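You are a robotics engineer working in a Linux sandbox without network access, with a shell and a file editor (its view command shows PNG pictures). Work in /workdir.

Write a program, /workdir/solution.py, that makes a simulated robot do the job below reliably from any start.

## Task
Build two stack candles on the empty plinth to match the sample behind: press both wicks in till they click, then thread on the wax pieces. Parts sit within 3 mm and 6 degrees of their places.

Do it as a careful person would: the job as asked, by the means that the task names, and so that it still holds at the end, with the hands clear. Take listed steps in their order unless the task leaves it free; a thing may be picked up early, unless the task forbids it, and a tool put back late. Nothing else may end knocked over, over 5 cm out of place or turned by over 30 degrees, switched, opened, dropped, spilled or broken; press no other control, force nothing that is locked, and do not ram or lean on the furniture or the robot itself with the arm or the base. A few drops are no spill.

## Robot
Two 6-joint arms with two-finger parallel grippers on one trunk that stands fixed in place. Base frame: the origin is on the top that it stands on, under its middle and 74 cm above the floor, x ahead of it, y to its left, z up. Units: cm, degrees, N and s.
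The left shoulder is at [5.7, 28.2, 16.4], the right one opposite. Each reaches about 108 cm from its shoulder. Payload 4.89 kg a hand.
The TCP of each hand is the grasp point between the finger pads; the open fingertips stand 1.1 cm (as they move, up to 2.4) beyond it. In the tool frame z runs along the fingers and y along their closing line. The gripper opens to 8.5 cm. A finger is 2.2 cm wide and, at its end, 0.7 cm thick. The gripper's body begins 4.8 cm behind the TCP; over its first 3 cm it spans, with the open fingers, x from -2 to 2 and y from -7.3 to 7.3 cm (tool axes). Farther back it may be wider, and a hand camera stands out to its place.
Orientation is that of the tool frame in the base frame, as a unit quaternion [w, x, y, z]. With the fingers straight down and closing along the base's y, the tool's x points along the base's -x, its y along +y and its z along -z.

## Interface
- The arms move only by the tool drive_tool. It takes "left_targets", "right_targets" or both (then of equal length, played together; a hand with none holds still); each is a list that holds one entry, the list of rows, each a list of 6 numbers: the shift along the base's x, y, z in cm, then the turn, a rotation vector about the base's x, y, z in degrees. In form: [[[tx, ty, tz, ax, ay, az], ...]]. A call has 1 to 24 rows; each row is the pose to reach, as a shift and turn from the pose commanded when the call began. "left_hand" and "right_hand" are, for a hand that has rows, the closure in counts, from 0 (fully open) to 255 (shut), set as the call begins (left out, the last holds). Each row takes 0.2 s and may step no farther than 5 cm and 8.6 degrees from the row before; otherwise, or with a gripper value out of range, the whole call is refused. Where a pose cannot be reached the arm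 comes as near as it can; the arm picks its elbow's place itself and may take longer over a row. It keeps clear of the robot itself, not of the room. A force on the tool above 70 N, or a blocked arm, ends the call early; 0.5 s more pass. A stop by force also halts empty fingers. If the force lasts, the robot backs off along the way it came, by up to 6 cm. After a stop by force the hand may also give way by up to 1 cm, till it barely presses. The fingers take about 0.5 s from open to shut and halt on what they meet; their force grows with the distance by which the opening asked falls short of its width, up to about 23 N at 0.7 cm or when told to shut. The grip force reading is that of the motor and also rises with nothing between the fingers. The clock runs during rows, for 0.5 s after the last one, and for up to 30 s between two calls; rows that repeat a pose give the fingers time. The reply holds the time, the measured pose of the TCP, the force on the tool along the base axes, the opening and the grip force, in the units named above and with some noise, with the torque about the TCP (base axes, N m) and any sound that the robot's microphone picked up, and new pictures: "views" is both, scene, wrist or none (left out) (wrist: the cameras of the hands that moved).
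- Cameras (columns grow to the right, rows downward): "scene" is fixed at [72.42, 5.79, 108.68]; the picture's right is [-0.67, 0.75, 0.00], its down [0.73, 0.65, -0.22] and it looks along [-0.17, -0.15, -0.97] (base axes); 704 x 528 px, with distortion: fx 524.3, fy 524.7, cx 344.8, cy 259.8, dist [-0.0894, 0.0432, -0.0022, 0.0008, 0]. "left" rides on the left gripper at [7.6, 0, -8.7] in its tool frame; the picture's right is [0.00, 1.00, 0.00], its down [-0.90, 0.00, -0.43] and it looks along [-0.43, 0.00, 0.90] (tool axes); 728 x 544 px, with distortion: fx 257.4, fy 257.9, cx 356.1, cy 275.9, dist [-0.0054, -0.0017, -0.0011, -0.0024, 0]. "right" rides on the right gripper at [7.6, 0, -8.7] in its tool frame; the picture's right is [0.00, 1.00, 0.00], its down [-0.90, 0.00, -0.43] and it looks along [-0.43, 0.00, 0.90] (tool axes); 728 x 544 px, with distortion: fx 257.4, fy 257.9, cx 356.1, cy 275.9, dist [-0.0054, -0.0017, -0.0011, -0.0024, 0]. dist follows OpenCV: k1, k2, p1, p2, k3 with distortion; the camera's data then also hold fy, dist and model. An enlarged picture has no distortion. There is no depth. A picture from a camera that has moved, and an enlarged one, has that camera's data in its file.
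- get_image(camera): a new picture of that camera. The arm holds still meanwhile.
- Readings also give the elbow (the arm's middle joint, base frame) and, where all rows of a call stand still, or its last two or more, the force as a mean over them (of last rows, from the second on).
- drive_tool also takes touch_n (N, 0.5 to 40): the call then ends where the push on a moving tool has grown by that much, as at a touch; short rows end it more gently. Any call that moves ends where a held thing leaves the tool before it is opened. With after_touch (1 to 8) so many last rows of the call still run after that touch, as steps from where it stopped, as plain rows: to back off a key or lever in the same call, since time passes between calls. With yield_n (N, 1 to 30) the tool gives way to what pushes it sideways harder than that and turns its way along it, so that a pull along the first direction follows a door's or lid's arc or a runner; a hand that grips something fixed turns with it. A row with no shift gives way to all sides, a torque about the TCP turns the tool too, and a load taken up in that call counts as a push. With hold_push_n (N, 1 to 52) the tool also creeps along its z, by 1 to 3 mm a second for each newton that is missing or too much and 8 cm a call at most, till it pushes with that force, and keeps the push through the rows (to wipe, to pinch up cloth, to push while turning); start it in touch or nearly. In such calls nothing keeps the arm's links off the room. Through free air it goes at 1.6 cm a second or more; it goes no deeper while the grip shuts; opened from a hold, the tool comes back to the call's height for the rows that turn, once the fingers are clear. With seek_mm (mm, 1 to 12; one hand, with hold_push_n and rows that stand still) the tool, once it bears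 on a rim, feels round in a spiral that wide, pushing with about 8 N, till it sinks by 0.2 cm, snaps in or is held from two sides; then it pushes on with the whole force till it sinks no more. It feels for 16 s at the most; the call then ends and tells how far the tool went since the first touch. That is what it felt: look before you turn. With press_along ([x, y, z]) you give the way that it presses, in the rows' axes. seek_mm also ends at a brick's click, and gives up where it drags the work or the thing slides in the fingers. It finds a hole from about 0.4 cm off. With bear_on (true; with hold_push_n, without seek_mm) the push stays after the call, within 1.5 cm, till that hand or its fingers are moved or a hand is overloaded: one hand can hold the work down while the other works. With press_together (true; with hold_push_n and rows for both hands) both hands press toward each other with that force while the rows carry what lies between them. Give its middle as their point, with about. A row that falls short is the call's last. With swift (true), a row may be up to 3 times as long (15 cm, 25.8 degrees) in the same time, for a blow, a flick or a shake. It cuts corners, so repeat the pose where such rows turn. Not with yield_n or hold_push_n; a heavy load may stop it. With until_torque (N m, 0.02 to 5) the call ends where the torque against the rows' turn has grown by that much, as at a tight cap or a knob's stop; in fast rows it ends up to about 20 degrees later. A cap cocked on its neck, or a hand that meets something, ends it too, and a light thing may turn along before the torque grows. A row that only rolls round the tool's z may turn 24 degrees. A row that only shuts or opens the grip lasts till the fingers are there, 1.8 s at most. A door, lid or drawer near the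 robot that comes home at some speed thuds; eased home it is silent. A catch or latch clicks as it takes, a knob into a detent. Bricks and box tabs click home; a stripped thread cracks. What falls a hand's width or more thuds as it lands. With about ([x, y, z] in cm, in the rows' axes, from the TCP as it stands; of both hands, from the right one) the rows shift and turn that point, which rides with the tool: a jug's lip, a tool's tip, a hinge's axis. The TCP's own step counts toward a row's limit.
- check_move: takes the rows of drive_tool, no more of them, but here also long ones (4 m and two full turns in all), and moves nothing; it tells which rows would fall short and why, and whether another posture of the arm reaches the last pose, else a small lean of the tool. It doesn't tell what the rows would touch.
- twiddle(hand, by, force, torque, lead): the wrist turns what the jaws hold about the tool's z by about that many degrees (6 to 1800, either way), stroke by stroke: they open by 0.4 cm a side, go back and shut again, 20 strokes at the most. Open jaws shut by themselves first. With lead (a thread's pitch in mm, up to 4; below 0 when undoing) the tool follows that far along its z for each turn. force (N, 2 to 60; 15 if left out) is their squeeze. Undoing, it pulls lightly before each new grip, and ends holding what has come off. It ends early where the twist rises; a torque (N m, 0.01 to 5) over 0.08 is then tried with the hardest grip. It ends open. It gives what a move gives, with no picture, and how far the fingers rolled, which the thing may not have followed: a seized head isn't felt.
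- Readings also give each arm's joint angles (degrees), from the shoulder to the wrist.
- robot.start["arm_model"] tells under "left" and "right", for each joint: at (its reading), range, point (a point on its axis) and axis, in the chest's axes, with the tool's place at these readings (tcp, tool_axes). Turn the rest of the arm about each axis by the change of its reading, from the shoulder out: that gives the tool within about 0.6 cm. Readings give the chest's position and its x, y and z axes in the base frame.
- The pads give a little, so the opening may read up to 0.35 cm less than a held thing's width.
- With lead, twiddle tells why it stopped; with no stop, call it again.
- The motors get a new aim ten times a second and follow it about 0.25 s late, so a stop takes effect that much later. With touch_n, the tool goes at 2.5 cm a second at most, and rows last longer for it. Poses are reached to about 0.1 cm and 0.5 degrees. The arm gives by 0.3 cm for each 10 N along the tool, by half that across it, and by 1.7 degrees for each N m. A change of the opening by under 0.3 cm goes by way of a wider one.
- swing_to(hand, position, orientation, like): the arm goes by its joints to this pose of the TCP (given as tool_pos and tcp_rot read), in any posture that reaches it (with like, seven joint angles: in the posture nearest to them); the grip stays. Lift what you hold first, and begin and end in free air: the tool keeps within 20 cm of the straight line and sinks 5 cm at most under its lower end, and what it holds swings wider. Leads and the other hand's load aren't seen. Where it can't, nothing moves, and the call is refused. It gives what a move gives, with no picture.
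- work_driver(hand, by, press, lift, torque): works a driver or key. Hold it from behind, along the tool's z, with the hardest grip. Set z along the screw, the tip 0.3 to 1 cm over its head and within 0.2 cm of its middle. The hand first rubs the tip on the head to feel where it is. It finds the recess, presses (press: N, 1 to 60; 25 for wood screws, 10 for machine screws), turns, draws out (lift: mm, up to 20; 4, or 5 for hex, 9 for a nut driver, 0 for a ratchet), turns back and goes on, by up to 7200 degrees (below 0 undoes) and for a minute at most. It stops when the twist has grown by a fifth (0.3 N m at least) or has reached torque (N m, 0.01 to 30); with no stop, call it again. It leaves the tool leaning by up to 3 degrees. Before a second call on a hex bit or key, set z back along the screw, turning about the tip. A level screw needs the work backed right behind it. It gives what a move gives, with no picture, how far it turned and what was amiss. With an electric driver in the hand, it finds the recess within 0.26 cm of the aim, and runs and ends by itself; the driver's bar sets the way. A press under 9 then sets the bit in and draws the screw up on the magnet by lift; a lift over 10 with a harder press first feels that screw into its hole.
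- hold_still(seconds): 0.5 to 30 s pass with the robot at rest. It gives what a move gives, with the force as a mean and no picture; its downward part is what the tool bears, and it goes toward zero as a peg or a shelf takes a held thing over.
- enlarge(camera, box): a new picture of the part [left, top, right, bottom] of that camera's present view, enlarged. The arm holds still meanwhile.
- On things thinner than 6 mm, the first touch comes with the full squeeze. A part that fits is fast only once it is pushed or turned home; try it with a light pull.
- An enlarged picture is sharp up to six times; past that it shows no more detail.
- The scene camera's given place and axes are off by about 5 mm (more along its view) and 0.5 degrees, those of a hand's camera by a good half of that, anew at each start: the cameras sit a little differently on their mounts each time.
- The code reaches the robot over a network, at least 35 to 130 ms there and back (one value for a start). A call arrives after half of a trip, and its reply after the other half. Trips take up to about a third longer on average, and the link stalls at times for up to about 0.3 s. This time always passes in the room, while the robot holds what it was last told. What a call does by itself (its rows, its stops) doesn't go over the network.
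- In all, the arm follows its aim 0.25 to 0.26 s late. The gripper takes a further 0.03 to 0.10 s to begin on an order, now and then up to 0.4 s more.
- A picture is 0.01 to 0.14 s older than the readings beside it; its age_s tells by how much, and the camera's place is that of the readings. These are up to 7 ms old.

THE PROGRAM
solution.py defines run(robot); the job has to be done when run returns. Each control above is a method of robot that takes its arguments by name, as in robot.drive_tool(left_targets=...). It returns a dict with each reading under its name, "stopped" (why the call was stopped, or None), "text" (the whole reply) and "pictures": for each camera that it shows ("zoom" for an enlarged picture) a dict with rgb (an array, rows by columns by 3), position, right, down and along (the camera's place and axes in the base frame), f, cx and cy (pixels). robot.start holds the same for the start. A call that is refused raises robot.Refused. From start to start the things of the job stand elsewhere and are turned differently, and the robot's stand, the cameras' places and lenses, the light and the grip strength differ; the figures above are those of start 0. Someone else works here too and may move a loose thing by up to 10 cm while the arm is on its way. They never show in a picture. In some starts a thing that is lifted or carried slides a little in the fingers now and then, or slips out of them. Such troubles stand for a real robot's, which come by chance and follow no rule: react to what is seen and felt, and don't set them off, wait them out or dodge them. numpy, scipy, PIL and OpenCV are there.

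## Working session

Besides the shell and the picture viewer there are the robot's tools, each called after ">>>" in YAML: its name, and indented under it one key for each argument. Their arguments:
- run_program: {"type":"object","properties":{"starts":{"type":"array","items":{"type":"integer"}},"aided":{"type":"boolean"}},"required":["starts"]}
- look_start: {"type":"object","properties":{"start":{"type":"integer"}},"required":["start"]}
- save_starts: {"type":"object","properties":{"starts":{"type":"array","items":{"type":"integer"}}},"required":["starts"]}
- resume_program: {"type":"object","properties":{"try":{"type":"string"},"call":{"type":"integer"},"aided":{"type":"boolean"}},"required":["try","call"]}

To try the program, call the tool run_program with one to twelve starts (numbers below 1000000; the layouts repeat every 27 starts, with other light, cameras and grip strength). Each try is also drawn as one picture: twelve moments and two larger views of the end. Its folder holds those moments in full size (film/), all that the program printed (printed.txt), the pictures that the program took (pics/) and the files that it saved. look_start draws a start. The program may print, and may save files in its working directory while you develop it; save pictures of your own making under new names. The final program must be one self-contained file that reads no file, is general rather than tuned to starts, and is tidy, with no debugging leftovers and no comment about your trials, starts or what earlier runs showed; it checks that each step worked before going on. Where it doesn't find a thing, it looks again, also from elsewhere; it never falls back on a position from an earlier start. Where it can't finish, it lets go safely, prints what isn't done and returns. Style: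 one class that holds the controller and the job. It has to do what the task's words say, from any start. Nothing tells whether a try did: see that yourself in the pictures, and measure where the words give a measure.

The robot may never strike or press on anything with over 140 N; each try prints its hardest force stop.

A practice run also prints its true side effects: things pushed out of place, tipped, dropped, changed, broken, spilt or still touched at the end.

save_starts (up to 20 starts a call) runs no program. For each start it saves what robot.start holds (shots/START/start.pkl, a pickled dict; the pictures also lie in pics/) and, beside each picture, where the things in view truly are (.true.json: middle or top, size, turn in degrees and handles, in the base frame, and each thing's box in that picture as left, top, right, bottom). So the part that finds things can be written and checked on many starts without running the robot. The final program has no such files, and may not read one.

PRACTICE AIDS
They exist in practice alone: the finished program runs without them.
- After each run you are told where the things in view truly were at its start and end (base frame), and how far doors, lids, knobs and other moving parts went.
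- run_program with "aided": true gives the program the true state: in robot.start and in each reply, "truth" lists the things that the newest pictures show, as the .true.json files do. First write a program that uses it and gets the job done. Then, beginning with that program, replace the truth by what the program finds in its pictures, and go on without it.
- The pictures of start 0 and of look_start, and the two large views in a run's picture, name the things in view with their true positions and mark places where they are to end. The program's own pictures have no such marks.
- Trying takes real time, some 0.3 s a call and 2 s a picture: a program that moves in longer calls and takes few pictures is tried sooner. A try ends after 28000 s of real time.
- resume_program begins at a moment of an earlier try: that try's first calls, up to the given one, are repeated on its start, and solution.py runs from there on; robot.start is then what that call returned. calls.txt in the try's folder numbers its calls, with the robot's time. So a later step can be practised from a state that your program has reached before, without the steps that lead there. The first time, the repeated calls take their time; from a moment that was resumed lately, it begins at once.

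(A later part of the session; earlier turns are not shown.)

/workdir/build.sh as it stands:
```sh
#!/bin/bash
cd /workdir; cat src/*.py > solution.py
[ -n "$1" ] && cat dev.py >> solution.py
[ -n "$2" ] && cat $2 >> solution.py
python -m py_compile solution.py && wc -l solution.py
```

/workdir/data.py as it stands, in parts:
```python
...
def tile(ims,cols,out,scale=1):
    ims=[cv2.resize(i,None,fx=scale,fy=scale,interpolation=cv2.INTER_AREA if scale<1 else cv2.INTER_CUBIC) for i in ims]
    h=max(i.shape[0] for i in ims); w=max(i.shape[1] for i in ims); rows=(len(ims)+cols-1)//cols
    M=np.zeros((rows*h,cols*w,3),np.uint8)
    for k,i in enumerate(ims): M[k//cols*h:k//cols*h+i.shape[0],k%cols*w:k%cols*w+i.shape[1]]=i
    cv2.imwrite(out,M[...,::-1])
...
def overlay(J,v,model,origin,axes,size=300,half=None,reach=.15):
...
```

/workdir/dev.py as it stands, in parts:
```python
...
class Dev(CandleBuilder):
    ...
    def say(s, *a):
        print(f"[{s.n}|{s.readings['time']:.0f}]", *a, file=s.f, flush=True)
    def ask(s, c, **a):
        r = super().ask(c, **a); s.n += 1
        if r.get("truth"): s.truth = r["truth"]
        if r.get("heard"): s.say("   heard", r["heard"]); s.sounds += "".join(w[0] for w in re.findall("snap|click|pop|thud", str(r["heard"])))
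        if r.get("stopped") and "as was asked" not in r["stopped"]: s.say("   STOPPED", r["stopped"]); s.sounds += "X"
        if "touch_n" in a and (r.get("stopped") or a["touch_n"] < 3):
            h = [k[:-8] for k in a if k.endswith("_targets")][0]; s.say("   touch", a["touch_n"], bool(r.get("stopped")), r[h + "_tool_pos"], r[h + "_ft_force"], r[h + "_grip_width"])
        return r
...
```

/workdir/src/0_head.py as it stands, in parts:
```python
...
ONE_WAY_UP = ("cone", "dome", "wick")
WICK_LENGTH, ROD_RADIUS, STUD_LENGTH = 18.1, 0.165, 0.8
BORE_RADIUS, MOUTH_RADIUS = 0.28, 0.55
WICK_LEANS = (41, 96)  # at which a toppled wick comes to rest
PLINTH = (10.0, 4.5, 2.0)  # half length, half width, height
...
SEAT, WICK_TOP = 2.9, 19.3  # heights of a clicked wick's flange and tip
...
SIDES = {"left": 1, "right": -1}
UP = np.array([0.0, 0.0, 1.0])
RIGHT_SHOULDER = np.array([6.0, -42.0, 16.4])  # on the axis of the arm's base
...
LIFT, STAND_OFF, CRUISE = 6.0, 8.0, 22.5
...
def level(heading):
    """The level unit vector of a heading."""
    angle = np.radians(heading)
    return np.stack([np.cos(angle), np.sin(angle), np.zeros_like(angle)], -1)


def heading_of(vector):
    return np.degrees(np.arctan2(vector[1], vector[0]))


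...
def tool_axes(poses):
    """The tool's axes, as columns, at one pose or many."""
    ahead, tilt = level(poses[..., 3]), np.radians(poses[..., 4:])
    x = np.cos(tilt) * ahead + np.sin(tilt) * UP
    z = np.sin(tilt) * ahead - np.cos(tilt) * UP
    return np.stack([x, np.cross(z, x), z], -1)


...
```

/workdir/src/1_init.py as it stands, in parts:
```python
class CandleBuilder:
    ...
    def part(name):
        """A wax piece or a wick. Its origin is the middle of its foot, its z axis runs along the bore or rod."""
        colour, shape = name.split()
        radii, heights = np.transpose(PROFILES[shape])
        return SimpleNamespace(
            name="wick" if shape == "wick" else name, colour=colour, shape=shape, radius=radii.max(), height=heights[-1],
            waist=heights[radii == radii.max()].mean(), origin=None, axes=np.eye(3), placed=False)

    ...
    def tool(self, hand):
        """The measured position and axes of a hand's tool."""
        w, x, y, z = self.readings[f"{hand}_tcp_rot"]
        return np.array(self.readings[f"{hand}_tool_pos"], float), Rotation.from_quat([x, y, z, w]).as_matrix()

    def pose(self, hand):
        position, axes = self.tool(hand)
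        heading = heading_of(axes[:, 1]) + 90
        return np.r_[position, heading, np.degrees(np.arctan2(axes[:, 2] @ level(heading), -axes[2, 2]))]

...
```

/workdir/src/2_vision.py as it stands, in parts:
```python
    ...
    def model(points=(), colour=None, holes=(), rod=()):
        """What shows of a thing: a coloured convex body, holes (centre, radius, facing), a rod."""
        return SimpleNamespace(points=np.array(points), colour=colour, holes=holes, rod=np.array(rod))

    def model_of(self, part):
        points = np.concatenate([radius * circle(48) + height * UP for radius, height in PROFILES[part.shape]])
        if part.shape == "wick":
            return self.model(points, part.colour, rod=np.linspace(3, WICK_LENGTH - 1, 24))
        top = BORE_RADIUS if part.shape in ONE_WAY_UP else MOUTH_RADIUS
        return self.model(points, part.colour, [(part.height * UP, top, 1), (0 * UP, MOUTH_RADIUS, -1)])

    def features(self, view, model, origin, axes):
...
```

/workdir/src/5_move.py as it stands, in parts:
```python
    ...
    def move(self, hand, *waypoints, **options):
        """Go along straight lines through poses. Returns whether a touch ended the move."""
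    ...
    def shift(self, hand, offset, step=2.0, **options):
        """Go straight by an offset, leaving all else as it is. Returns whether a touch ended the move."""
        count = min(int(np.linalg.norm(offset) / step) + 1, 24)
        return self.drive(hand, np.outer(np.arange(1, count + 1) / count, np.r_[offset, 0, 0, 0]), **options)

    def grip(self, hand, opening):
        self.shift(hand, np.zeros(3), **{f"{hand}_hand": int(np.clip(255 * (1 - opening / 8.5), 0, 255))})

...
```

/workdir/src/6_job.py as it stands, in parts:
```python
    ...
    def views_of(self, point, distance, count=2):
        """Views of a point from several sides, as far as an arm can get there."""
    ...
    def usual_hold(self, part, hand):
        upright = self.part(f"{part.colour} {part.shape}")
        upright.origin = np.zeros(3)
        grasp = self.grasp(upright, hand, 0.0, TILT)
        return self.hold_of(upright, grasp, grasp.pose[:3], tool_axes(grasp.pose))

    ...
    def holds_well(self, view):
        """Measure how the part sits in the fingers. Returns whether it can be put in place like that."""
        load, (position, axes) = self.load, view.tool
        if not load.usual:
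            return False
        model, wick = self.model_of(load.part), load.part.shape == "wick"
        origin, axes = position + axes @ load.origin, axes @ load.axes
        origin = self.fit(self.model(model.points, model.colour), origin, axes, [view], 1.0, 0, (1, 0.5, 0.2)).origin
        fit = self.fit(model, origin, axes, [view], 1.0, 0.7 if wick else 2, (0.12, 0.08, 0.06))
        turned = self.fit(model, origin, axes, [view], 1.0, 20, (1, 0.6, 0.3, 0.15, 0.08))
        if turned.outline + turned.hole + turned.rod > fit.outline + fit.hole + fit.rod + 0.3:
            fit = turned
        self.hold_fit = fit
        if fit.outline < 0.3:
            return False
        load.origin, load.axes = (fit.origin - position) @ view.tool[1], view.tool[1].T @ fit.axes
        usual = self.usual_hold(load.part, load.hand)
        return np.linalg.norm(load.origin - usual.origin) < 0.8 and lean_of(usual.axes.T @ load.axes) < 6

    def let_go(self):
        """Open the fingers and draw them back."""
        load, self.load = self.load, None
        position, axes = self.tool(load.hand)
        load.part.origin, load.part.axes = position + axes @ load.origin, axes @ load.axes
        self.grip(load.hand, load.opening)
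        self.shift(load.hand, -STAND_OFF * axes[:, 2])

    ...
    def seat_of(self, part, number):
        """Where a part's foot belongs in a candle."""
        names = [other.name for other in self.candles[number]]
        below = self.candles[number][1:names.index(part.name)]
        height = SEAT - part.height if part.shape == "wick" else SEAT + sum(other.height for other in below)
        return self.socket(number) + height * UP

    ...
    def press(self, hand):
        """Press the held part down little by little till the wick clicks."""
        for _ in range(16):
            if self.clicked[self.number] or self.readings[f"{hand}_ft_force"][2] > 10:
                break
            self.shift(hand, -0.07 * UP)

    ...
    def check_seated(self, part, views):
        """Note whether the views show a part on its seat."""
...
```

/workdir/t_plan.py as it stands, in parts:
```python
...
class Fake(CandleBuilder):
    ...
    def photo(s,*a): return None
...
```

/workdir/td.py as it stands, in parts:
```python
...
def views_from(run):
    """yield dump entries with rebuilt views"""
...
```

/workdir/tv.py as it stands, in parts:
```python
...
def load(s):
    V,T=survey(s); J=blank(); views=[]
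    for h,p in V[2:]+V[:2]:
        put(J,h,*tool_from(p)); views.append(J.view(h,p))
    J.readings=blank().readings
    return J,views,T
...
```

View /workdir/pics/a.png

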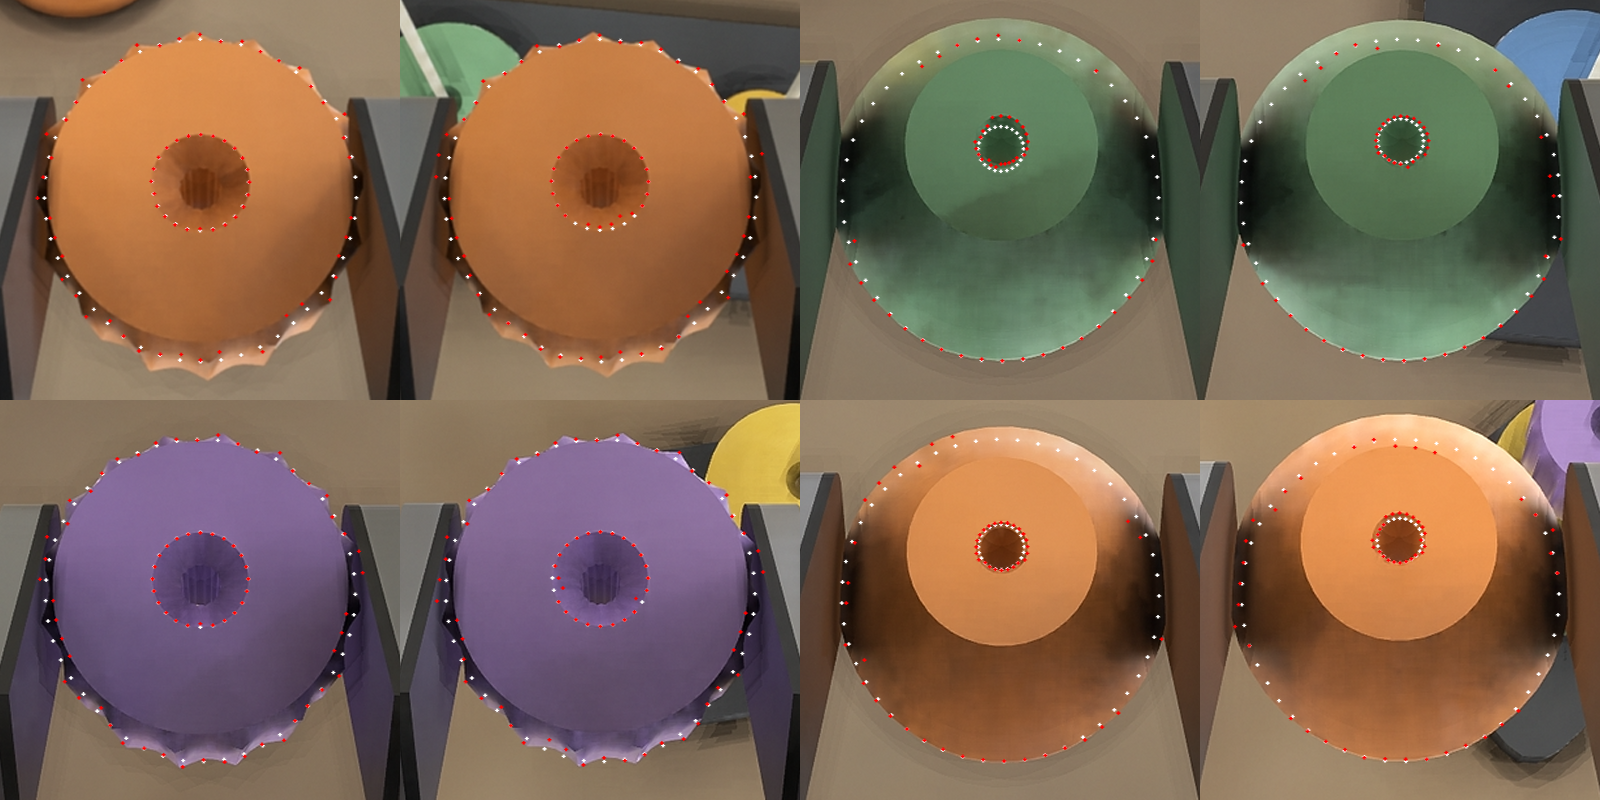

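```bash
cd /workdir && python - <<'E'
def sub(p,old,new):
    s=open(p).read(); assert s.count(old)==1,(p,old,s.count(old)); open(p,'w').write(s.replace(old,new))
s=open('src/6_job.py').read()
old=s[s.index('        model, wick = self.model_of(load.part), load.part.shape == "wick"\n'):s.index("        self.hold_fit = fit\n")]
new='''        model, turn = self.model_of(load.part), 0.7 if load.part.shape == "wick" else 2
        origin, axes = position + axes @ load.origin, axes @ load.axes
        slid = self.fit(self.model(model.points, model.colour), origin, axes, [view], 1.0, 0, (1, 0.5, 0.2)).origin
        fits = [self.fit(model, origin, axes, [view], 0.15, turn, (0.25, 0.15, 0.08, 0.06)),
                self.fit(model, slid, axes, [view], 1.0, turn, (0.12, 0.08, 0.06)),
                self.fit(model, slid, axes, [view], 1.0, 20, (1, 0.6, 0.3, 0.15, 0.08))]
        fit = fits[np.argmax(np.subtract([fit.outline + fit.hole + fit.rod for fit in fits], (0, 0.15, 0.35)))]
'''
open('src/6_job.py','w').write(s.replace(old,new))
sub('src/2_vision.py','''        top = BORE_RADIUS if part.shape in ONE_WAY_UP else MOUTH_RADIUS
        return self.model(points, part.colour, [(part.height * UP, top, 1), (0 * UP, MOUTH_RADIUS, -1)])
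''','''        top = TOP_RIMS.get(part.shape, (MOUTH_RADIUS,))
        return self.model(points, part.colour, [(0 * UP, MOUTH_RADIUS, -1)] + [(part.height * UP, rim, 1) for rim in top])
''')
sub('src/0_head.py','BORE_RADIUS, MOUTH_RADIUS = 0.28, 0.55\n','MOUTH_RADIUS = 0.55\nTOP_RIMS = {"cone": (0.28, 1.1), "dome": (0.28,)}  # the radii of the edges on tops that have no such mouth\n')
E
cat > t_hold.py <<'E'
from td import *
import collections
R=collections.defaultdict(list); ims=[]
for run in sys.argv[2:]:
  for J,kind,n,h,name,v,before,f in views_from(run):
    if kind!='hold': continue
    p=J.part(name); J.load=l=J.usual_hold(p,h); u=J.usual_hold(p,h); ok=J.holds_well(v); f=J.hold_fit
    d=(l.origin-u.origin)@u.axes; a=np.degrees(l.axes[:,2]@u.axes)
    R[p.shape].append(np.r_[d,a[:2],f.outline,f.hole,f.rod,ok])
    if p.shape==sys.argv[1] and len(ims)<12 and len(R[p.shape])%2==0: ims.append(overlay(J,v,J.model_of(p),f.origin,f.axes,400,reach=.06))
np.set_printoptions(suppress=True,linewidth=200)
for k,r in R.items(): r=np.array(r); print(k,len(r),'mean',r.mean(0).round(2),'sd',r.std(0)[:5].round(2),'min',r.min(0)[[2,5,6]].round(2))
if ims: tile(ims,4,'pics/a.png')
E
python t_hold.py cone runs/019_start*
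```

```text
wick 13 mean [ 0.    0.01 -0.11 -0.03  0.04  0.74  0.    0.74  1.  ] sd [0.1  0.11 0.04 0.03 0.18] min [-0.22  0.69  0.  ]
drum 12 mean [ 0.03  0.01  0.03 -0.58  0.03  0.54  0.79  0.    1.  ] sd [0.06 0.08 0.09 0.78 0.73] min [-0.11  0.44  0.74]
disc 12 mean [ 0.08  0.03  0.06 -0.13 -0.06  0.78  0.8   0.    1.  ] sd [0.09 0.09 0.05 0.32 0.16] min [-0.04  0.73  0.7 ]
ball 12 mean [ 0.05  0.07 -0.03 -0.12  0.19  0.79  0.79  0.    1.  ] sd [0.06 0.07 0.06 0.16 0.17] min [-0.14  0.62  0.72]
spindle 12 mean [ 0.05  0.08 -0.06  0.37 -0.47  0.86  0.79  0.    1.  ] sd [0.06 0.07 0.05 0.25 0.81] min [-0.11  0.75  0.74]
cone 37 mean [0.04 0.04 0.03 0.02 0.01 0.41 0.86 0.   0.95] sd [0.08 0.06 0.06 0.17 0.28] min [-0.06  0.23  0.76]
dome 10 mean [-0.    0.03  0.1   1.29 -0.65  0.85  0.77  0.    1.  ] sd [0.07 0.08 0.05 0.18 1.1 ] min [-0.05  0.76  0.67]
```

View /workdir/pics/a.png

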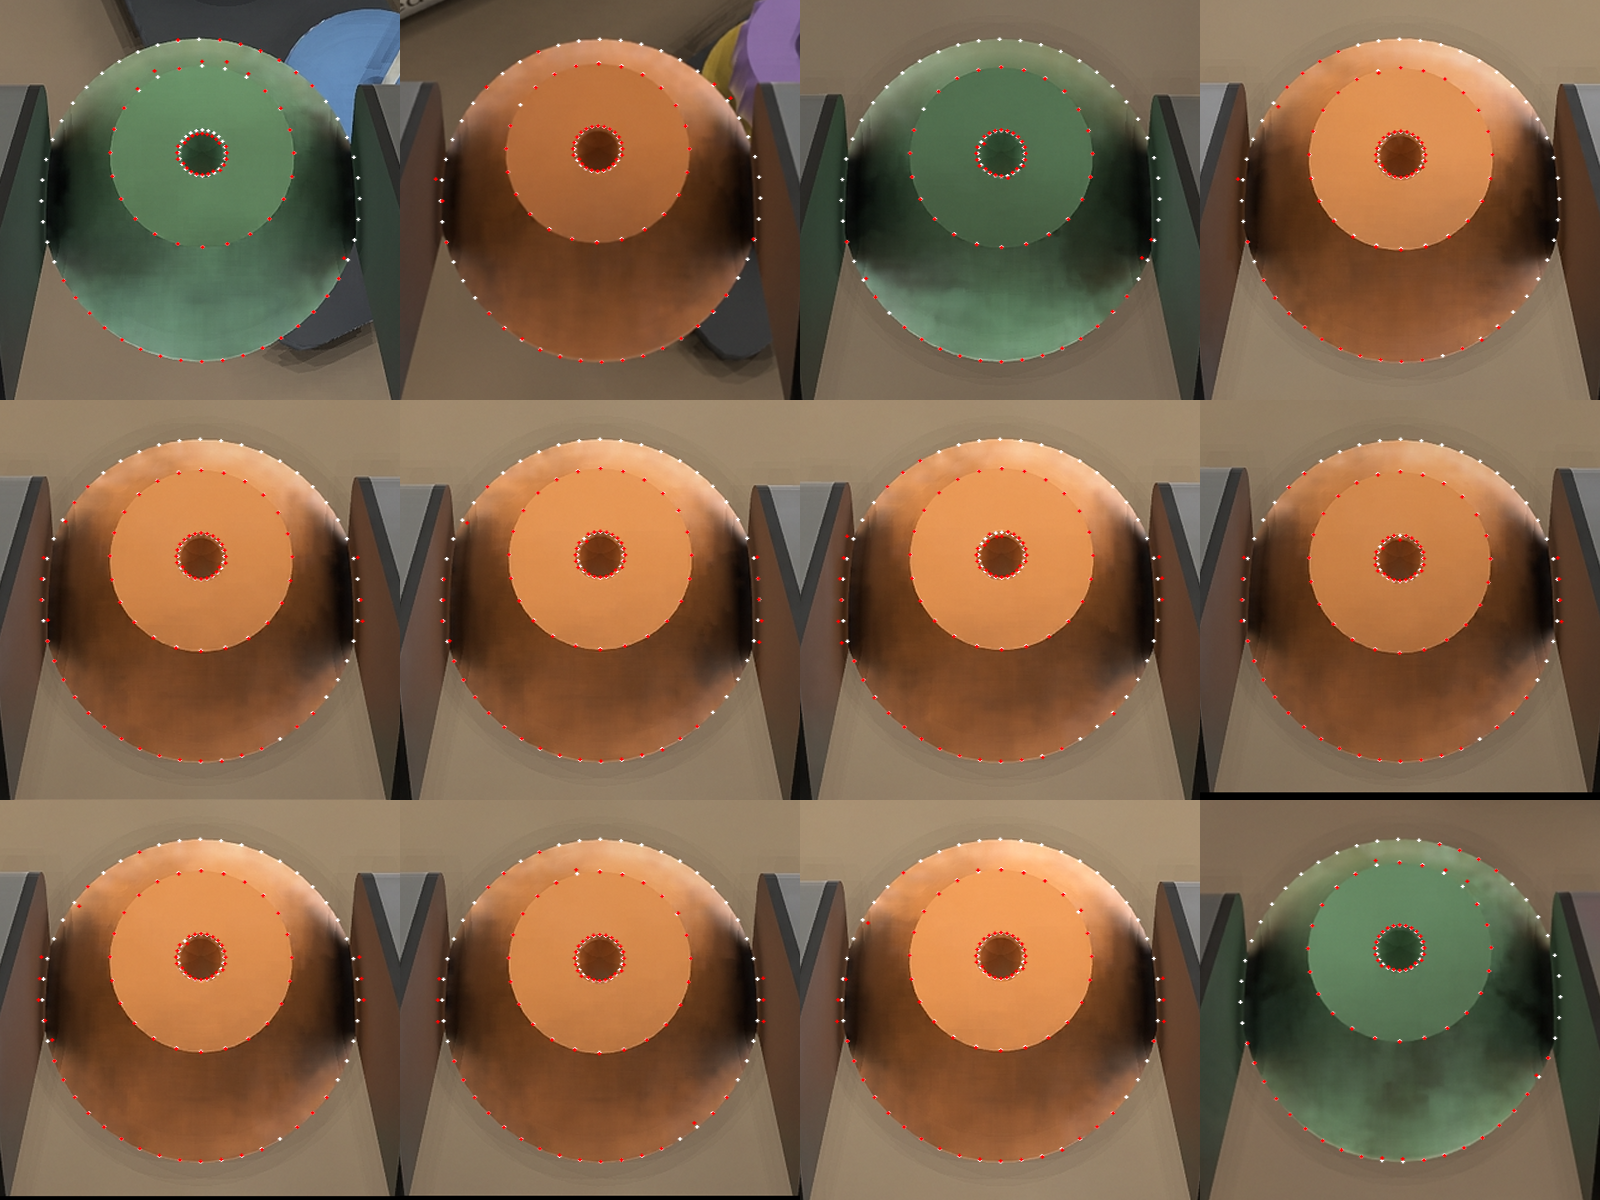

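```bash
cd /workdir && python - <<'E'
def sub(p,old,new):
    s=open(p).read(); assert s.count(old)==1,(p,old,s.count(old)); open(p,'w').write(s.replace(old,new))
sub('src/6_job.py','        if fit.outline < 0.3:\n            return False\n        load.origin','        if fit.outline + fit.hole + fit.rod < 0.6:\n            return False\n        load.origin')
E
cat > exp.py <<'E'


class Exp(Dev):
    def align(s, load, seat):
        super().align(load, seat)
        if load.part.shape == "wick": return
        hand = load.hand
        def state():
            p, R = s.tool(hand); f = p + R @ load.origin; ax = (R @ load.axes)[:, 2]
            z = min(WICK_TOP, f[2] + load.part.height); e = [(f + ax * (h - f[2]) - seat)[:2] for h in (f[2], z)]
            pan = heading_of(p - RIGHT_SHOULDER * [1, -SIDES[hand], 1]); M = np.array([level(pan)[:2], level(pan + 90)[:2]])
            s.say("     in %.2f" % (WICK_TOP - f[2]), "rad/tan foot", (M @ e[0]).round(3), "top", (M @ e[1]).round(3)); return f[2]
        z = state()
        if s.number == 0:
            s.shift(hand, (WICK_TOP - 0.9 - z) * UP, 0.15); state(); s.say("     DROP")
            s.grip(hand, load.opening); s.shift(hand, 0 * UP); s.load = None
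            s.shift(hand, -STAND_OFF * s.tool(hand)[1][:, 2]); s.sounds += "v"
            load.part.origin = s.seat_of(load.part, s.number); load.part.placed = True
            s.check_seated(load.part, s.views_of(load.part.origin, 24, 1))
            raise RuntimeError("dropped")
        for d in (1.3, .4, .4, .5, .7, 1, 2, 2, 2, 2, 2):
            if z - d < seat[2] + 1 or not s.clicked[s.number]: break
            s.shift(hand, -d * UP, 0.3); z = state()
        s.shift(hand, (seat[2] + 1 - z) * UP, 0.8); state()
        s.shift(hand, -1.6 * UP, 0.07, touch_n=2.5); s.press(hand); s.let_go(); s.check_seated(load.part, [s.photo(hand)])
        raise RuntimeError("guided")


def run(robot):
    Exp(robot).run()
E
./build.sh dev exp.py
```

```text
1261 solution.py
```

>>> run_program:
  starts: [1,4]
  aided: true

```text
start 1: the program ran to its end; ended at 577 s after 396 calls; force stops 0; side effects: none; picture: runs/020_start1/film.png
truly, at the start (base frame, cm): candle plinth middle [34.0, -12.8, 1.0], turned 85.0 degrees; green wax disc middle [53.6, -9.0, 0.8], turned -78.0 degrees; pink wax ball middle [33.0, 35.5, 1.7], turned 96.0 degrees; yellow wax spindle middle [54.1, 13.1, 1.2], turned 159.0 degrees; purple wax drum middle [30.0, -40.8, 1.4], turned -151.0 degrees; orange wax cone middle [51.4, 30.1, 1.4], turned -58.0 degrees; cream wax dome middle [46.8, 6.0, 1.0], turned 149.0 degrees; orange wax drum middle [59.4, 33.0, 1.4], turned 160.0 degrees; pink wax spindle middle [42.5, -40.4, 1.2], turned 158.0 degrees; blue wax disc middle [60.5, 21.0, 0.8], turned 6.0 degrees; green wax cone middle [54.5, -24.5, 1.4], turned 92.0 degrees; yellow wax ball middle [49.7, -33.4, 1.7], turned -169.0 degrees; purple wax dome middle [42.9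, 17.5, 1.0], turned 13.0 degrees; brass footed wick middle [46.5, -24.5, 9.1], turned 85.0 degrees; brass footed wick middle [37.2, 10.0, 9.1], turned -140.0 degrees
truly, at the end (base frame, cm): candle plinth middle [34.0, -12.8, 1.0], turned 84.0 degrees; green wax disc middle [33.5, -17.8, 3.7], turned -92.0 degrees; pink wax ball middle [33.6, -17.9, 6.2], turned 96.0 degrees; yellow wax spindle middle [33.6, -17.9, 9.1], turned 166.0 degrees; purple wax drum middle [33.6, -17.8, 11.7], turned -155.0 degrees; orange wax cone middle [33.6, -17.8, 14.5], turned -55.0 degrees; cream wax dome middle [33.5, -17.7, 16.9], turned 152.0 degrees; orange wax drum middle [34.6, -7.8, 4.3], turned 160.0 degrees; pink wax spindle middle [34.6, -7.9, 6.9], turned 158.0 degrees; blue wax disc middle [34.5, -7.8, 8.9], turned 7.0 degrees; green wax cone middle [34.5, -7.8, 11.1], turned 92.0 degrees; yellow wax ball middle [34.6, -7.9, 14.2], turned -169.0 degrees; purple wax dome middle [34.5, -7.8, 16.9], turned 18.0 degrees; brass footed wick middle [34.5, -7.9, 10.3], turned 84.0 degrees; brass footed wick middle [33.5, -17.8, 10.3], turned -170.0 degrees
orange drum: guided
green disc: dropped
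pink ball: dropped
pink spindle: guided
yellow spindle: dropped
blue disc: guided
green cone: guided
purple drum: dropped
yellow ball: guided
orange cone: dropped
purple dome: guided
cream dome: dropped
Candle 1: done
Candle 2: done
|s.|s.|ps.|pstv|tv|ps.|v|ps.|ps.|v|ps.|v|ps.pPs|v 396 calls 577 s 655 real

start 4: the program ran to its end; ended at 663 s after 483 calls; force stops 0; side effects: none; picture: runs/020_start4/film.png
truly, at the start (base frame, cm): candle plinth middle [30.7, -1.9, 1.0], turned 79.0 degrees; green wax disc middle [35.0, -18.8, 0.8], turned -28.0 degrees; pink wax ball middle [46.3, 23.0, 1.7], turned 100.0 degrees; yellow wax spindle middle [27.2, 34.3, 1.2], turned -114.0 degrees; purple wax drum middle [57.1, -34.8, 1.4], turned -140.0 degrees; orange wax cone middle [51.2, 5.5, 1.4], turned 129.0 degrees; cream wax dome middle [58.3, -26.0, 1.0], turned 154.0 degrees; orange wax drum middle [56.3, -1.8, 1.4], turned 17.0 degrees; pink wax spindle middle [44.3, -7.6, 1.2], turned 71.0 degrees; blue wax disc middle [56.1, 15.0, 0.8], turned 43.0 degrees; green wax cone middle [52.2, -44.5, 1.4], turned 154.0 degrees; yellow wax ball middle [42.6, -29.8, 1.7], turned -6.0 degrees; purple wax dome middle [34.2, 29.2, 1.0], turned -22.0 degrees; brass footed wick middle [22.3, -21.4, 9.1], turned 126.0 degrees; brass footed wick middle [26.7, 13.6, 9.1], turned 84.0 degrees
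truly, at the end (base frame, cm): candle plinth middle [30.7, -1.8, 1.0], turned 80.0 degrees; green wax disc middle [29.9, -6.8, 3.7], turned -31.0 degrees; pink wax ball middle [29.7, -6.7, 6.2], turned 81.0 degrees; yellow wax spindle middle [29.7, -6.8, 9.1], turned -123.0 degrees; purple wax drum middle [29.8, -6.7, 11.7], turned -164.0 degrees; orange wax cone middle [29.8, -6.8, 14.5], turned 130.0 degrees; cream wax dome middle [29.8, -6.7, 16.9], turned 165.0 degrees; orange wax drum middle [31.7, 3.1, 4.3], turned 19.0 degrees; pink wax spindle middle [31.6, 3.2, 6.9], turned 68.0 degrees; blue wax disc middle [31.6, 3.2, 8.9], turned 37.0 degrees; green wax cone middle [31.6, 3.0, 11.1], turned 146.0 degrees; yellow wax ball middle [31.6, 3.0, 14.2], turned -8.0 degrees; purple wax dome middle [31.7, 3.2, 16.9], turned -22.0 degrees; brass footed wick middle [29.8, -6.7, 10.3], turned 112.0 degrees; brass footed wick middle [31.6, 3.1, 10.3], turned 85.0 degrees
orange drum: guided
green disc: dropped
pink ball: dropped
pink spindle: guided
yellow spindle: dropped
blue disc: guided
green cone: guided
purple drum: stopped in row 2 (right hand): the held thing left the tool; the commanded pose is now the measured one
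purple drum: dropped
yellow ball: guided
orange cone: dropped
purple dome: guided
cream dome: dropped
Candle 1: done
Candle 2: done
|s.|s.|ps.|pstv|pstv|p.Ps|tv|p.Ps|ps.pPs|SXSpsv|ps.|pvPs|ps.|v 483 calls 663 s 783 real
```

```bash
cd /workdir && for s in 1 4; do echo "#### $s"; grep -v "grasp\|look\|touch\|seated\|let go\|search\|found" runs/020_start$s/log.txt | sed 's/ err .*//; s/heading.*//' | awk '/== (orange drum|green disc)/{f=1} f' | cut -c1-120 | awk '/ hold /{h=$0; next} / target /{print h; next} {print}'; done
```

```text
#### 1
[88|103] == orange drum 1
[101|128]  hold True d [ 0.05 -0.08 -0.18] lean [-2.1  0.3] o 0.61 h 0.75 r 0.00 w 3.8
[112|138]  align 10 [0.03 0.04] [35.63 -7.81 23.5 ] lean 0.3
[112|138]      in -1.33 rad/tan foot [-0.017  0.053] top [-0.019  0.061]
[113|140]      in -0.03 rad/tan foot [-0.04   0.149] top [-0.04  0.15]
[114|141]      in 0.35 rad/tan foot [-0.037  0.136] top [-0.037  0.134]
[115|142]    heard pop
[115|142]      in 0.74 rad/tan foot [-0.042  0.127] top [-0.041  0.123]
[116|146]      in 15.51 rad/tan foot [0.006 0.031] top [0.012 0.023]
[117|150]    heard snap
[120|153] == green disc 0
[134|178]  hold True d [-0.04  0.03 -0.  ] lean [-1.4 -0.3] o 0.76 h 0.74 r 0.00 w 5.41
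[136|180]  align 1 [-0.02  0.02] [ 34.25 -17.96  23.01] lean 0.4
[136|180]      in -1.25 rad/tan foot [-0.006  0.026] top [-0.014  0.024]
[137|184]    heard pop
[137|184]      in 0.76 rad/tan foot [-0.061 -0.163] top [-0.056 -0.163]
[137|184]      DROP
[138|185]    heard snap, thud
[142|189] == pink ball 0
[155|213]  hold True d [-0.1   0.03  0.02] lean [ 0.2 -0. ] o 0.85 h 0.79 r 0.00 w 4.14
[165|222]  align 9 [ 0.02 -0.02] [ 34.37 -18.26  23.06] lean 0.2
[165|222]      in -1.19 rad/tan foot [ 0.002 -0.021] top [ 0.004 -0.018]
[166|225]      in 0.81 rad/tan foot [ 0.044 -0.018] top [ 0.043 -0.02 ]
[166|225]      DROP
[167|226]    heard thud
[171|231] == pink spindle 1
[183|250]  hold True d [-0.11  0.01 -0.08] lean [ 0.7 -0.2] o 0.78 h 0.73 r 0.00 w 4.74
[185|253]  align 1 [ 0.02 -0.01] [35.36 -7.62 23.23] lean 0.4
[185|253]      in -1.36 rad/tan foot [-0.    -0.028] top [-0.    -0.037]
[186|254]      in -0.06 rad/tan foot [ 0.007 -0.036] top [ 0.007 -0.036]
[187|255]      in 0.32 rad/tan foot [ 0.092 -0.12 ] top [ 0.092 -0.118]
[188|256]    heard pop
[188|256]      in 0.77 rad/tan foot [ 0.08  -0.091] top [ 0.08  -0.086]
[189|260]      in 12.62 rad/tan foot [ 0.135 -0.123] top [ 0.133 -0.11 ]
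[190|264]    heard snap
[193|266] == yellow spindle 0
[203|284]  hold True d [0.13 0.02 0.02] lean [0.4 0.9] o 0.88 h 0.77 r 0.00 w 4.96
[214|293]  align 10 [-0.03 -0.01] [ 34.25 -18.52  23.01] lean 0.9
[214|293]      in -1.24 rad/tan foot [-0.008  0.01 ] top [0.011 0.011]
[215|297]      in 0.89 rad/tan foot [ 0.015 -0.027] top [ 0.    -0.029]
[215|297]      DROP
[220|303] == blue disc 1
[233|327]  hold True d [ 0.06 -0.14 -0.01] lean [ 0.2 -0.3] o 0.87 h 0.84 r 0.00 w 5.27
[235|329]  align 1 [0.   0.01] [35.22 -7.13 22.99] lean 0.2
[235|329]      in -1.24 rad/tan foot [-0.007  0.013] top [-0.005  0.016]
[236|331]      in 0.05 rad/tan foot [-0.019  0.031] top [-0.019  0.031]
[237|332]      in 0.44 rad/tan foot [-0.077  0.031] top [-0.078  0.03 ]
[238|333]      in 0.90 rad/tan foot [0.052 0.071] top [0.05  0.068]
[239|334]      in 1.39 rad/tan foot [-0.043  0.127] top [-0.045  0.123]
[240|335]      in 2.04 rad/tan foot [-0.038  0.136] top [-0.04   0.131]
[241|337]    heard pop
[241|337]      in 3.09 rad/tan foot [-0.055  0.03 ] top [-0.057  0.025]
[242|339]      in 10.18 rad/tan foot [-0.019  0.09 ] top [-0.021  0.085]
[243|343]    heard snap
[246|345] == green cone 1
[257|363]  hold True d [ 0.13 -0.12 -0.21] lean [0.  0.1] o 0.57 h 0.79 r 0.00 w 4.28
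[260|366]  align 2 [-0.01 -0.02] [35.35 -6.95 23.33] lean 0.1
[260|366]      in -1.25 rad/tan foot [ 0.006 -0.016] top [ 0.003 -0.015]
[261|368]      in 0.13 rad/tan foot [-0.1   -0.099] top [-0.099 -0.099]
[262|369]    heard pop
[262|369]      in 0.50 rad/tan foot [-0.022 -0.145] top [-0.022 -0.144]
[263|372]      in 8.60 rad/tan foot [-0.064 -0.097] top [-0.059 -0.093]
[264|376]    heard snap
[267|379] == purple drum 0
[279|402]  hold True d [ 0.06 -0.    0.14] lean [-0.1  0.5] o 0.50 h 0.81 r 0.00 w 3.72
[282|405]  align 2 [-0.02 -0.01] [ 34.61 -18.1   23.13] lean 0.8
[282|405]      in -1.33 rad/tan foot [-0.009  0.013] top [0.006 0.024]
[283|409]      in 0.95 rad/tan foot [-0.091 -0.022] top [-0.101 -0.03 ]
[283|409]      DROP
[288|415] == yellow ball 1
[299|433]  hold True d [-0.03  0.02 -0.03] lean [-0.3 -0.2] o 0.68 h 0.80 r 0.00 w 4.09
[301|436]  align 1 [ 0.   -0.01] [35.49 -7.84 23.32] lean 0.2
[301|436]      in -1.39 rad/tan foot [-0.005 -0.013] top [-0.006 -0.019]
[302|437]      in 0.03 rad/tan foot [-0.047 -0.103] top [-0.047 -0.102]
[303|438]      in 0.37 rad/tan foot [-0.041 -0.11 ] top [-0.041 -0.109]
[304|439]    heard pop
[304|439]      in 0.71 rad/tan foot [-0.044  0.046] top [-0.043  0.049]
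[305|441]      in 5.91 rad/tan foot [-0.112 -0.013] top [-0.111  0.001]
[306|445]    heard snap
[309|447] == orange cone 0
[321|468]  hold True d [0.02 0.01 0.15] lean [0.1 0.3] o 0.32 h 0.88 r 0.00 w 4.36
[322|470]  align 0 [ 0.03 -0.  ] [ 34.29 -18.53  22.94] lean 0.4
[322|470]      in -1.22 rad/tan foot [ 0.033 -0.02 ] top [ 0.042 -0.018]
[323|474]      in 0.87 rad/tan foot [0.012 0.083] top [0.007 0.082]
[323|474]      DROP
[328|479] == purple dome 1
[340|499]  hold True d [ 0.09 -0.03  0.19] lean [1.8 0.3] o 0.87 h 0.80 r 0.00 w 3.09
[343|502]  align 2 [0.02 0.03] [35.79 -8.2  23.01] lean 0.3
[343|502]      in -1.26 rad/tan foot [0.04  0.009] top [0.047 0.009]
[344|503]      in 0.01 rad/tan foot [ 0.137 -0.026] top [ 0.137 -0.026]
[345|504]    heard pop
[345|504]      in 0.40 rad/tan foot [ 0.154 -0.052] top [ 0.151 -0.052]
[346|506]      in 2.38 rad/tan foot [0.126 0.031] top [0.114 0.031]
[350|512]    heard snap
[350|512]  pressed 3 18.51 [-0.4, -0.9, 7.1] [-0.08, 0.12, 0.03]
[351|513]    heard pop
[353|515]  press again
[357|522]    heard snap
[357|522]  pressed 1 18.51 [0.3, -0.8, 3.3] [0.03, -0.03, 0.0]
[359|525] == cream dome 0
[369|542]  hold True d [-0.02 -0.01  0.24] lean [1.4 0.5] o 0.84 h 0.75 r 0.00 w 3.2
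[380|551]  align 10 [ 0.04 -0.02] [ 34.7  -18.12  22.98] lean 0.4
[380|551]      in -1.28 rad/tan foot [ 0.018 -0.039] top [ 0.027 -0.036]
[381|555]      in 0.87 rad/tan foot [-0.021  0.085] top [-0.027  0.083]
[381|555]      DROP
#### 4
[73|94] == orange drum 1
[83|110]  hold True d [ 0.05 -0.01 -0.07] lean [-1.9  0.1] o 0.57 h 0.74 r 0.00 w 3.67
[92|118]  align 8 [ 0.01 -0.01] [32.81  2.78 23.32] lean 0.1
[92|118]      in -1.28 rad/tan foot [-0.005 -0.013] top [-0.006 -0.013]
[93|119]      in 0.00 rad/tan foot [0.038 0.07 ] top [0.038 0.07 ]
[94|120]      in 0.41 rad/tan foot [-0.09  -0.007] top [-0.09  -0.007]
[95|121]      in 0.78 rad/tan foot [-0.056  0.014] top [-0.055  0.014]
[96|122]    heard pop
[96|122]      in 1.28 rad/tan foot [ 0.016 -0.048] top [ 0.017 -0.048]
[97|126]      in 15.44 rad/tan foot [-0.134  0.027] top [-0.149  0.038]
[98|130]    heard snap
[101|133] == green disc 0
[112|149]  hold True d [-0.09 -0.05 -0.  ] lean [-1.6  0.4] o 0.77 h 0.67 r 0.00 w 5.48
[116|152]  align 3 [0.01 0.  ] [30.58 -7.18 23.05] lean 0.4
[116|152]      in -1.28 rad/tan foot [0.011 0.001] top [0.018 0.007]
[117|156]    heard pop
[117|156]      in 0.89 rad/tan foot [-0.015 -0.066] top [-0.019 -0.07 ]
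[117|156]      DROP
[118|157]    heard snap, thud
[122|162] == pink ball 0
[134|185]  hold True d [ 0.11 -0.22 -0.02] lean [-0.6 -0.1] o 0.86 h 0.68 r 0.00 w 4.07
[145|194]  align 10 [0.07 0.1 ] [31.21 -6.98 23.14] lean 0.2
[145|194]      in -1.22 rad/tan foot [-0.052  0.097] top [-0.051  0.092]
[146|198]    heard pop
[146|198]      in 0.90 rad/tan foot [-0.134  0.026] top [-0.135  0.03 ]
[146|198]      DROP
[147|199]    heard snap, thud
[151|203] == pink spindle 1
[162|220]  hold True d [ 0.03 -0.22 -0.21] lean [0.2 2.4] o 0.72 h 0.86 r 0.00 w 5.0
[173|229]  align 10 [ 0.09 -0.02] [32.92  3.38 23.41] lean 2.5
[173|229]      in -1.41 rad/tan foot [0.016 0.077] top [-0.042  0.097]
[174|231]      in -0.08 rad/tan foot [0.002 0.074] top [-0.001  0.075]
[175|232]      in 0.34 rad/tan foot [-0.094 -0.029] top [-0.08  -0.034]
[176|233]      in 0.68 rad/tan foot [-0.032  0.025] top [-0.004  0.015]
[177|234]      in 1.27 rad/tan foot [-0.06  0.02] top [-0.007  0.001]
[178|235]    heard pop
[178|235]      in 2.03 rad/tan foot [-0.069  0.051] top [0.014 0.022]
[179|238]      in 12.46 rad/tan foot [-0.045  0.12 ] top [0.052 0.086]
[185|246]  pressed 5 8.37 [-1.6, 0.5, 10.7] [-0.15, 0.15, 0.01]
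[188|249]  press again
[191|256]    heard snap
[193|258] == yellow spindle 0
[204|276]  hold True d [ 0.13 -0.26  0.19] lean [0.3 0.8] o 0.86 h 0.73 r 0.00 w 4.92
[215|285]  align 10 [0.05 0.01] [31.15 -7.07 22.88] lean 1.0
[215|285]      in -1.28 rad/tan foot [-0.003  0.06 ] top [-0.022  0.071]
[216|288]      in 0.86 rad/tan foot [ 0.009 -0.048] top [ 0.022 -0.055]
[216|288]      DROP
[217|289]    heard thud
[221|294] == blue disc 1
[233|314]  hold True d [-0.05 -0.12 -0.03] lean [0.  0.3] o 0.84 h 0.79 r 0.00 w 5.4
[236|317]  align 2 [ 0.01 -0.02] [32.57  3.61 23.05] lean 0.3
[236|317]      in -1.28 rad/tan foot [0.022 0.   ] top [0.015 0.003]
[237|318]      in -0.08 rad/tan foot [0.076 0.021] top [0.076 0.021]
[238|319]    heard pop
[238|319]      in 0.36 rad/tan foot [ 0.078 -0.127] top [ 0.08  -0.129]
[239|322]      in 10.27 rad/tan foot [-0.103 -0.053] top [-0.095 -0.057]
[246|330]  pressed 6 10.68 [-1.0, 1.1, 10.8] [-0.06, 0.16, -0.06]
[249|333]  press again
[254|342]  pressed 2 10.58 [-0.6, 1.6, 10.2] [0.02, 0.15, 0.02]
[255|343]    heard snap
[256|344] == green cone 1
[269|370]  hold True d [ 0.21  0.08 -0.23] lean [0.  3.3] o 0.55 h 0.82 r 0.00 w 4.24
[271|372]  align 1 [ 0.03 -0.02] [32.74  3.87 23.38] lean 3.3
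[271|372]      in -1.28 rad/tan foot [0.037 0.038] top [0.071 0.103]
[272|374]      in 0.09 rad/tan foot [0.027 0.194] top [0.025 0.19 ]
[273|375]    heard pop
[273|375]      in 0.43 rad/tan foot [-0.026  0.106] top [-0.037  0.084]
[274|377]      in 8.58 rad/tan foot [-0.03   0.132] top [-0.121 -0.001]
[288|389]    heard snap
[288|389]  pressed 13 12.61 [1.5, -1.3, 2.1] [-0.06, -0.02, -0.01]
[289|390]    heard pop
[291|391]  press again
[299|402]  pressed 5 12.23 [0.4, -0.2, 10.5] [-0.19, 0.07, 0.0]
[300|403]    heard snap
[301|405] == purple drum 0
[309|420]    STOPPED stopped in row 2 (right hand): the held thing left the tool; the commanded pose is now the measured
[338|472]  hold True d [-0.01  0.01 -0.04] lean [0.4 0.3] o 0.55 h 0.70 r 0.00 w 3.63
[349|481]  align 10 [-0.01  0.06] [31.03 -6.98 23.22] lean 0.4
[349|481]      in -1.25 rad/tan foot [0.058 0.041] top [0.067 0.039]
[350|485]    heard pop
[350|485]      in 0.91 rad/tan foot [ 0.057 -0.008] top [ 0.05  -0.007]
[350|485]      DROP
[351|486]    heard snap
[355|490] == yellow ball 1
[366|509]  hold True d [ 0.25 -0.01  0.01] lean [-0.9 -0.7] o 0.78 h 0.83 r 0.00 w 4.05
[377|518]  align 10 [0.02 0.01] [32.99  2.73 23.24] lean 0.8
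[377|518]      in -1.35 rad/tan foot [-0.003 -0.013] top [-0.022 -0.013]
[378|520]      in 0.00 rad/tan foot [-0.046  0.019] top [-0.046  0.019]
[379|520]      in 0.43 rad/tan foot [0.006 0.109] top [0.012 0.108]
[380|522]      in 0.81 rad/tan foot [-0.01   0.065] top [0.003 0.066]
[381|522]    heard pop
[381|522]      in 1.22 rad/tan foot [-0.113  0.131] top [-0.095  0.13 ]
[382|524]      in 5.76 rad/tan foot [-0.008  0.017] top [0.034 0.046]
[383|528]    heard snap
[386|531] == orange cone 0
[397|548]  hold True d [ 0.13 -0.02  0.1 ] lean [-0.2  0.8] o 0.32 h 0.82 r 0.00 w 4.31
[408|558]  align 10 [-0.02 -0.04] [30.99 -7.41 23.13] lean 1.0
[408|558]      in -1.36 rad/tan foot [-0.017 -0.004] top [ 0.006 -0.002]
[409|562]    heard pop
[409|562]      in 0.86 rad/tan foot [ 0.175 -0.014] top [ 0.161 -0.015]
[409|562]      DROP
[414|566]  press again
[417|573]    heard snap
[419|576] == purple dome 1
[430|594]  hold True d [-0.04 -0.06 -0.06] lean [0.8 0.6] o 0.86 h 0.82 r 0.00 w 3.08
[434|598]  align 3 [ 0.01 -0.02] [32.87  2.71 23.36] lean 0.7
[434|598]      in -1.35 rad/tan foot [-0.005 -0.016] top [ 0.011 -0.012]
[435|600]      in -0.10 rad/tan foot [-0.017  0.005] top [-0.016  0.006]
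[436|600]      in 0.38 rad/tan foot [ 0.001 -0.007] top [-0.003 -0.009]
[437|601]      in 0.77 rad/tan foot [-0.009  0.01 ] top [-0.017  0.007]
[438|602]      in 1.30 rad/tan foot [-0.019  0.028] top [-0.033  0.022]
[439|604]      in 1.97 rad/tan foot [-0.001  0.005] top [-0.019 -0.003]
[440|604]      in 2.35 rad/tan foot [-0.021 -0.009] top [-0.043 -0.018]
[441|608]    heard pop
[443|610]    heard snap
[443|610]  pressed 2 18.71 [0.8, 0.2, 4.9] [-0.05, 0.01, -0.01]
[446|612] == cream dome 0
[457|631]  hold True d [-0.11 -0.02  0.05] lean [ 1.1 -0.5] o 0.82 h 0.78 r 0.00 w 3.11
[468|640]  align 10 [-0.02 -0.04] [31.02 -7.13 23.08] lean 0.5
[468|640]      in -1.18 rad/tan foot [-0.049 -0.007] top [-0.057 -0.012]
[469|644]      in 0.90 rad/tan foot [-0.007  0.073] top [-0.001  0.077]
[469|644]      DROP
```

```bash
cd /workdir
cat > exp.py <<'E'


class Exp(Dev):
    def build(s):
        hand = "right"; T = {}
        for h in SIDES: s.shift(h, max(0, 40 - s.pose(h)[2]) * UP, 3.5)
        P = np.array([36, -10, 45, 180, 50.])
        def rec(name):
            p, R = s.tool(hand); T.setdefault(name, []).append(np.r_[p, Rotation.from_matrix(R @ tool_axes(P).T).as_rotvec(degrees=True), s.readings["time"]])
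        def trial(name, n, f):
            s.move(hand, P); rec(name)
            for _ in range(n): f(); rec(name)
        raw = lambda rows, **o: s.ask("drive_tool", right_targets=[rows], **o)
        Z = [0.0] * 6; D = lambda d: [0, 0, -d, 0, 0, 0]
        trial("still", 10, lambda: raw([Z]))
        trial("hold_still", 10, lambda: s.ask("hold_still", seconds=0.5))
        trial("one row .3", 20, lambda: raw([D(.3)]))
        trial("one row .03", 20, lambda: raw([D(.03)]))
        trial("one row 1", 14, lambda: raw([D(1)]))
        trial("rows+rest", 14, lambda: raw([D(.3)] * 8))
        trial("slow", 12, lambda: raw([D(.05 * k) for k in range(1, 13)]))
        trial("touch", 14, lambda: raw([D(.5)], touch_n=10))
        trial("yield", 14, lambda: raw([D(.5)], yield_n=10))
        for k in range(3): trial(f"push{k}", 2, lambda: raw([Z], hold_push_n=3, press_along=[0, 0, -1]))
        trial("swift", 14, lambda: raw([D(.5)], swift=True))
        pickle.dump(T, open("T.pkl", "wb"))


def run(robot):
    Exp(robot).run()
E
./build.sh dev exp.py
```

```text
1261 solution.py
```

>>> run_program:
  starts: [1]

```text
start 1: the program ran to its end; ended at 50 s after 48 calls; force stops 0; side effects: none; picture: runs/021_start1/film.png
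truly, at the start (base frame, cm): candle plinth middle [34.0, -12.8, 1.0], turned 85.0 degrees; green wax disc middle [53.6, -9.0, 0.8], turned -78.0 degrees; pink wax ball middle [33.0, 35.5, 1.7], turned 96.0 degrees; yellow wax spindle middle [54.1, 13.1, 1.2], turned 159.0 degrees; purple wax drum middle [30.0, -40.8, 1.4], turned -151.0 degrees; orange wax cone middle [51.4, 30.1, 1.4], turned -58.0 degrees; cream wax dome middle [46.8, 6.0, 1.0], turned 149.0 degrees; orange wax drum middle [59.4, 33.0, 1.4], turned 160.0 degrees; pink wax spindle middle [42.5, -40.4, 1.2], turned 158.0 degrees; blue wax disc middle [60.5, 21.0, 0.8], turned 6.0 degrees; green wax cone middle [54.5, -24.5, 1.4], turned 92.0 degrees; yellow wax ball middle [49.7, -33.4, 1.7], turned -169.0 degrees; purple wax dome middle [42.9, 17.5, 1.0], turned 13.0 degrees; brass footed wick middle [46.5, -24.5, 9.1], turned 85.0 degrees; brass footed wick middle [37.2, 10.0, 9.1], turned -140.0 degrees
truly, at the end (base frame, cm): candle plinth middle [34.0, -12.8, 1.0], turned 85.0 degrees; green wax disc middle [53.6, -9.0, 0.8], turned -78.0 degrees; pink wax ball middle [33.0, 35.5, 1.7], turned 96.0 degrees; yellow wax spindle middle [54.1, 13.1, 1.2], turned 159.0 degrees; purple wax drum middle [30.0, -40.8, 1.4], turned -151.0 degrees; orange wax cone middle [51.4, 30.1, 1.4], turned -58.0 degrees; cream wax dome middle [46.8, 6.0, 1.0], turned 149.0 degrees; orange wax drum middle [59.4, 33.0, 1.4], turned 160.0 degrees; pink wax spindle middle [42.5, -40.4, 1.2], turned 158.0 degrees; blue wax disc middle [60.5, 21.0, 0.8], turned 6.0 degrees; green wax cone middle [54.5, -24.5, 1.4], turned 92.0 degrees; yellow wax ball middle [49.7, -33.4, 1.7], turned -169.0 degrees; purple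 wax dome middle [42.9, 17.5, 1.0], turned 13.0 degrees; brass footed wick middle [46.5, -24.5, 9.1], turned 85.0 degrees; brass footed wick middle [37.2, 10.0, 9.1], turned -140.0 degrees
Stopped: the arm fell short of its aim
Candle 1: wick not in place, green disc not in place, pink ball not in place, yellow spindle not in place, purple drum not in place, orange cone not in place, cream dome not in place, wick not clicked
Candle 2: wick not in place, orange drum not in place, pink spindle not in place, blue disc not in place, green cone not in place, yellow ball not in place, purple dome not in place, wick not clicked
 48 calls 50 s 36 real
```

```bash
cd /workdir && python - <<'E'
import pickle,numpy as np,matplotlib
T=pickle.load(open('runs/021_start1/T.pkl','rb'))
np.set_printoptions(linewidth=220,suppress=True)
for k,v in T.items():
    v=np.array(v); print(k,'dt',np.diff(v[:,6]).mean().round(2),'dz',np.diff(v[:,2]).mean().round(2),'sd',np.diff(v[:,2]).std().round(3))
    print('  x',((v[:,0]-36)*100).round().astype(int)); print('  y',((v[:,1]+10)*100).round().astype(int)); print('  rot sd',v[:,3:6].std(0).round(2))
E
```

```text
Traceback (most recent call last):
  File "<stdin>", line 1, in <module>
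ModuleNotFoundError: No module named 'matplotlib'
```

```bash
cd /workdir && sed -i 's/            s.move(hand, P); rec(name)/            s.aims[hand] = s.tool(hand); s.move(hand, P); s.move(hand, P); rec(name)/; s/^def run(robot):\n    Exp/&/' exp.py && sed -i 's/        pickle.dump(T, open("T.pkl", "wb"))/        pickle.dump(T, open("T.pkl", "wb"))\n    def run(s): s.build()/' exp.py && ./build.sh dev exp.py
cat > t_T.py <<'E'
import pickle,numpy as np,sys
T=pickle.load(open(sys.argv[1]+'/T.pkl','rb'))
np.set_printoptions(linewidth=220,suppress=True)
for k,v in T.items():
    v=np.array(v); print(k,'dt',np.diff(v[:,6]).mean().round(2),'dz',np.diff(v[:,2]).mean().round(2),'sd',np.diff(v[:,2]).std().round(3),'rot sd',v[:,3:6].std(0).round(2))
    print('  x',((v[:,0]-36)*100).round().astype(int)); print('  y',((v[:,1]+10)*100).round().astype(int))
E
```

```text
1262 solution.py
```

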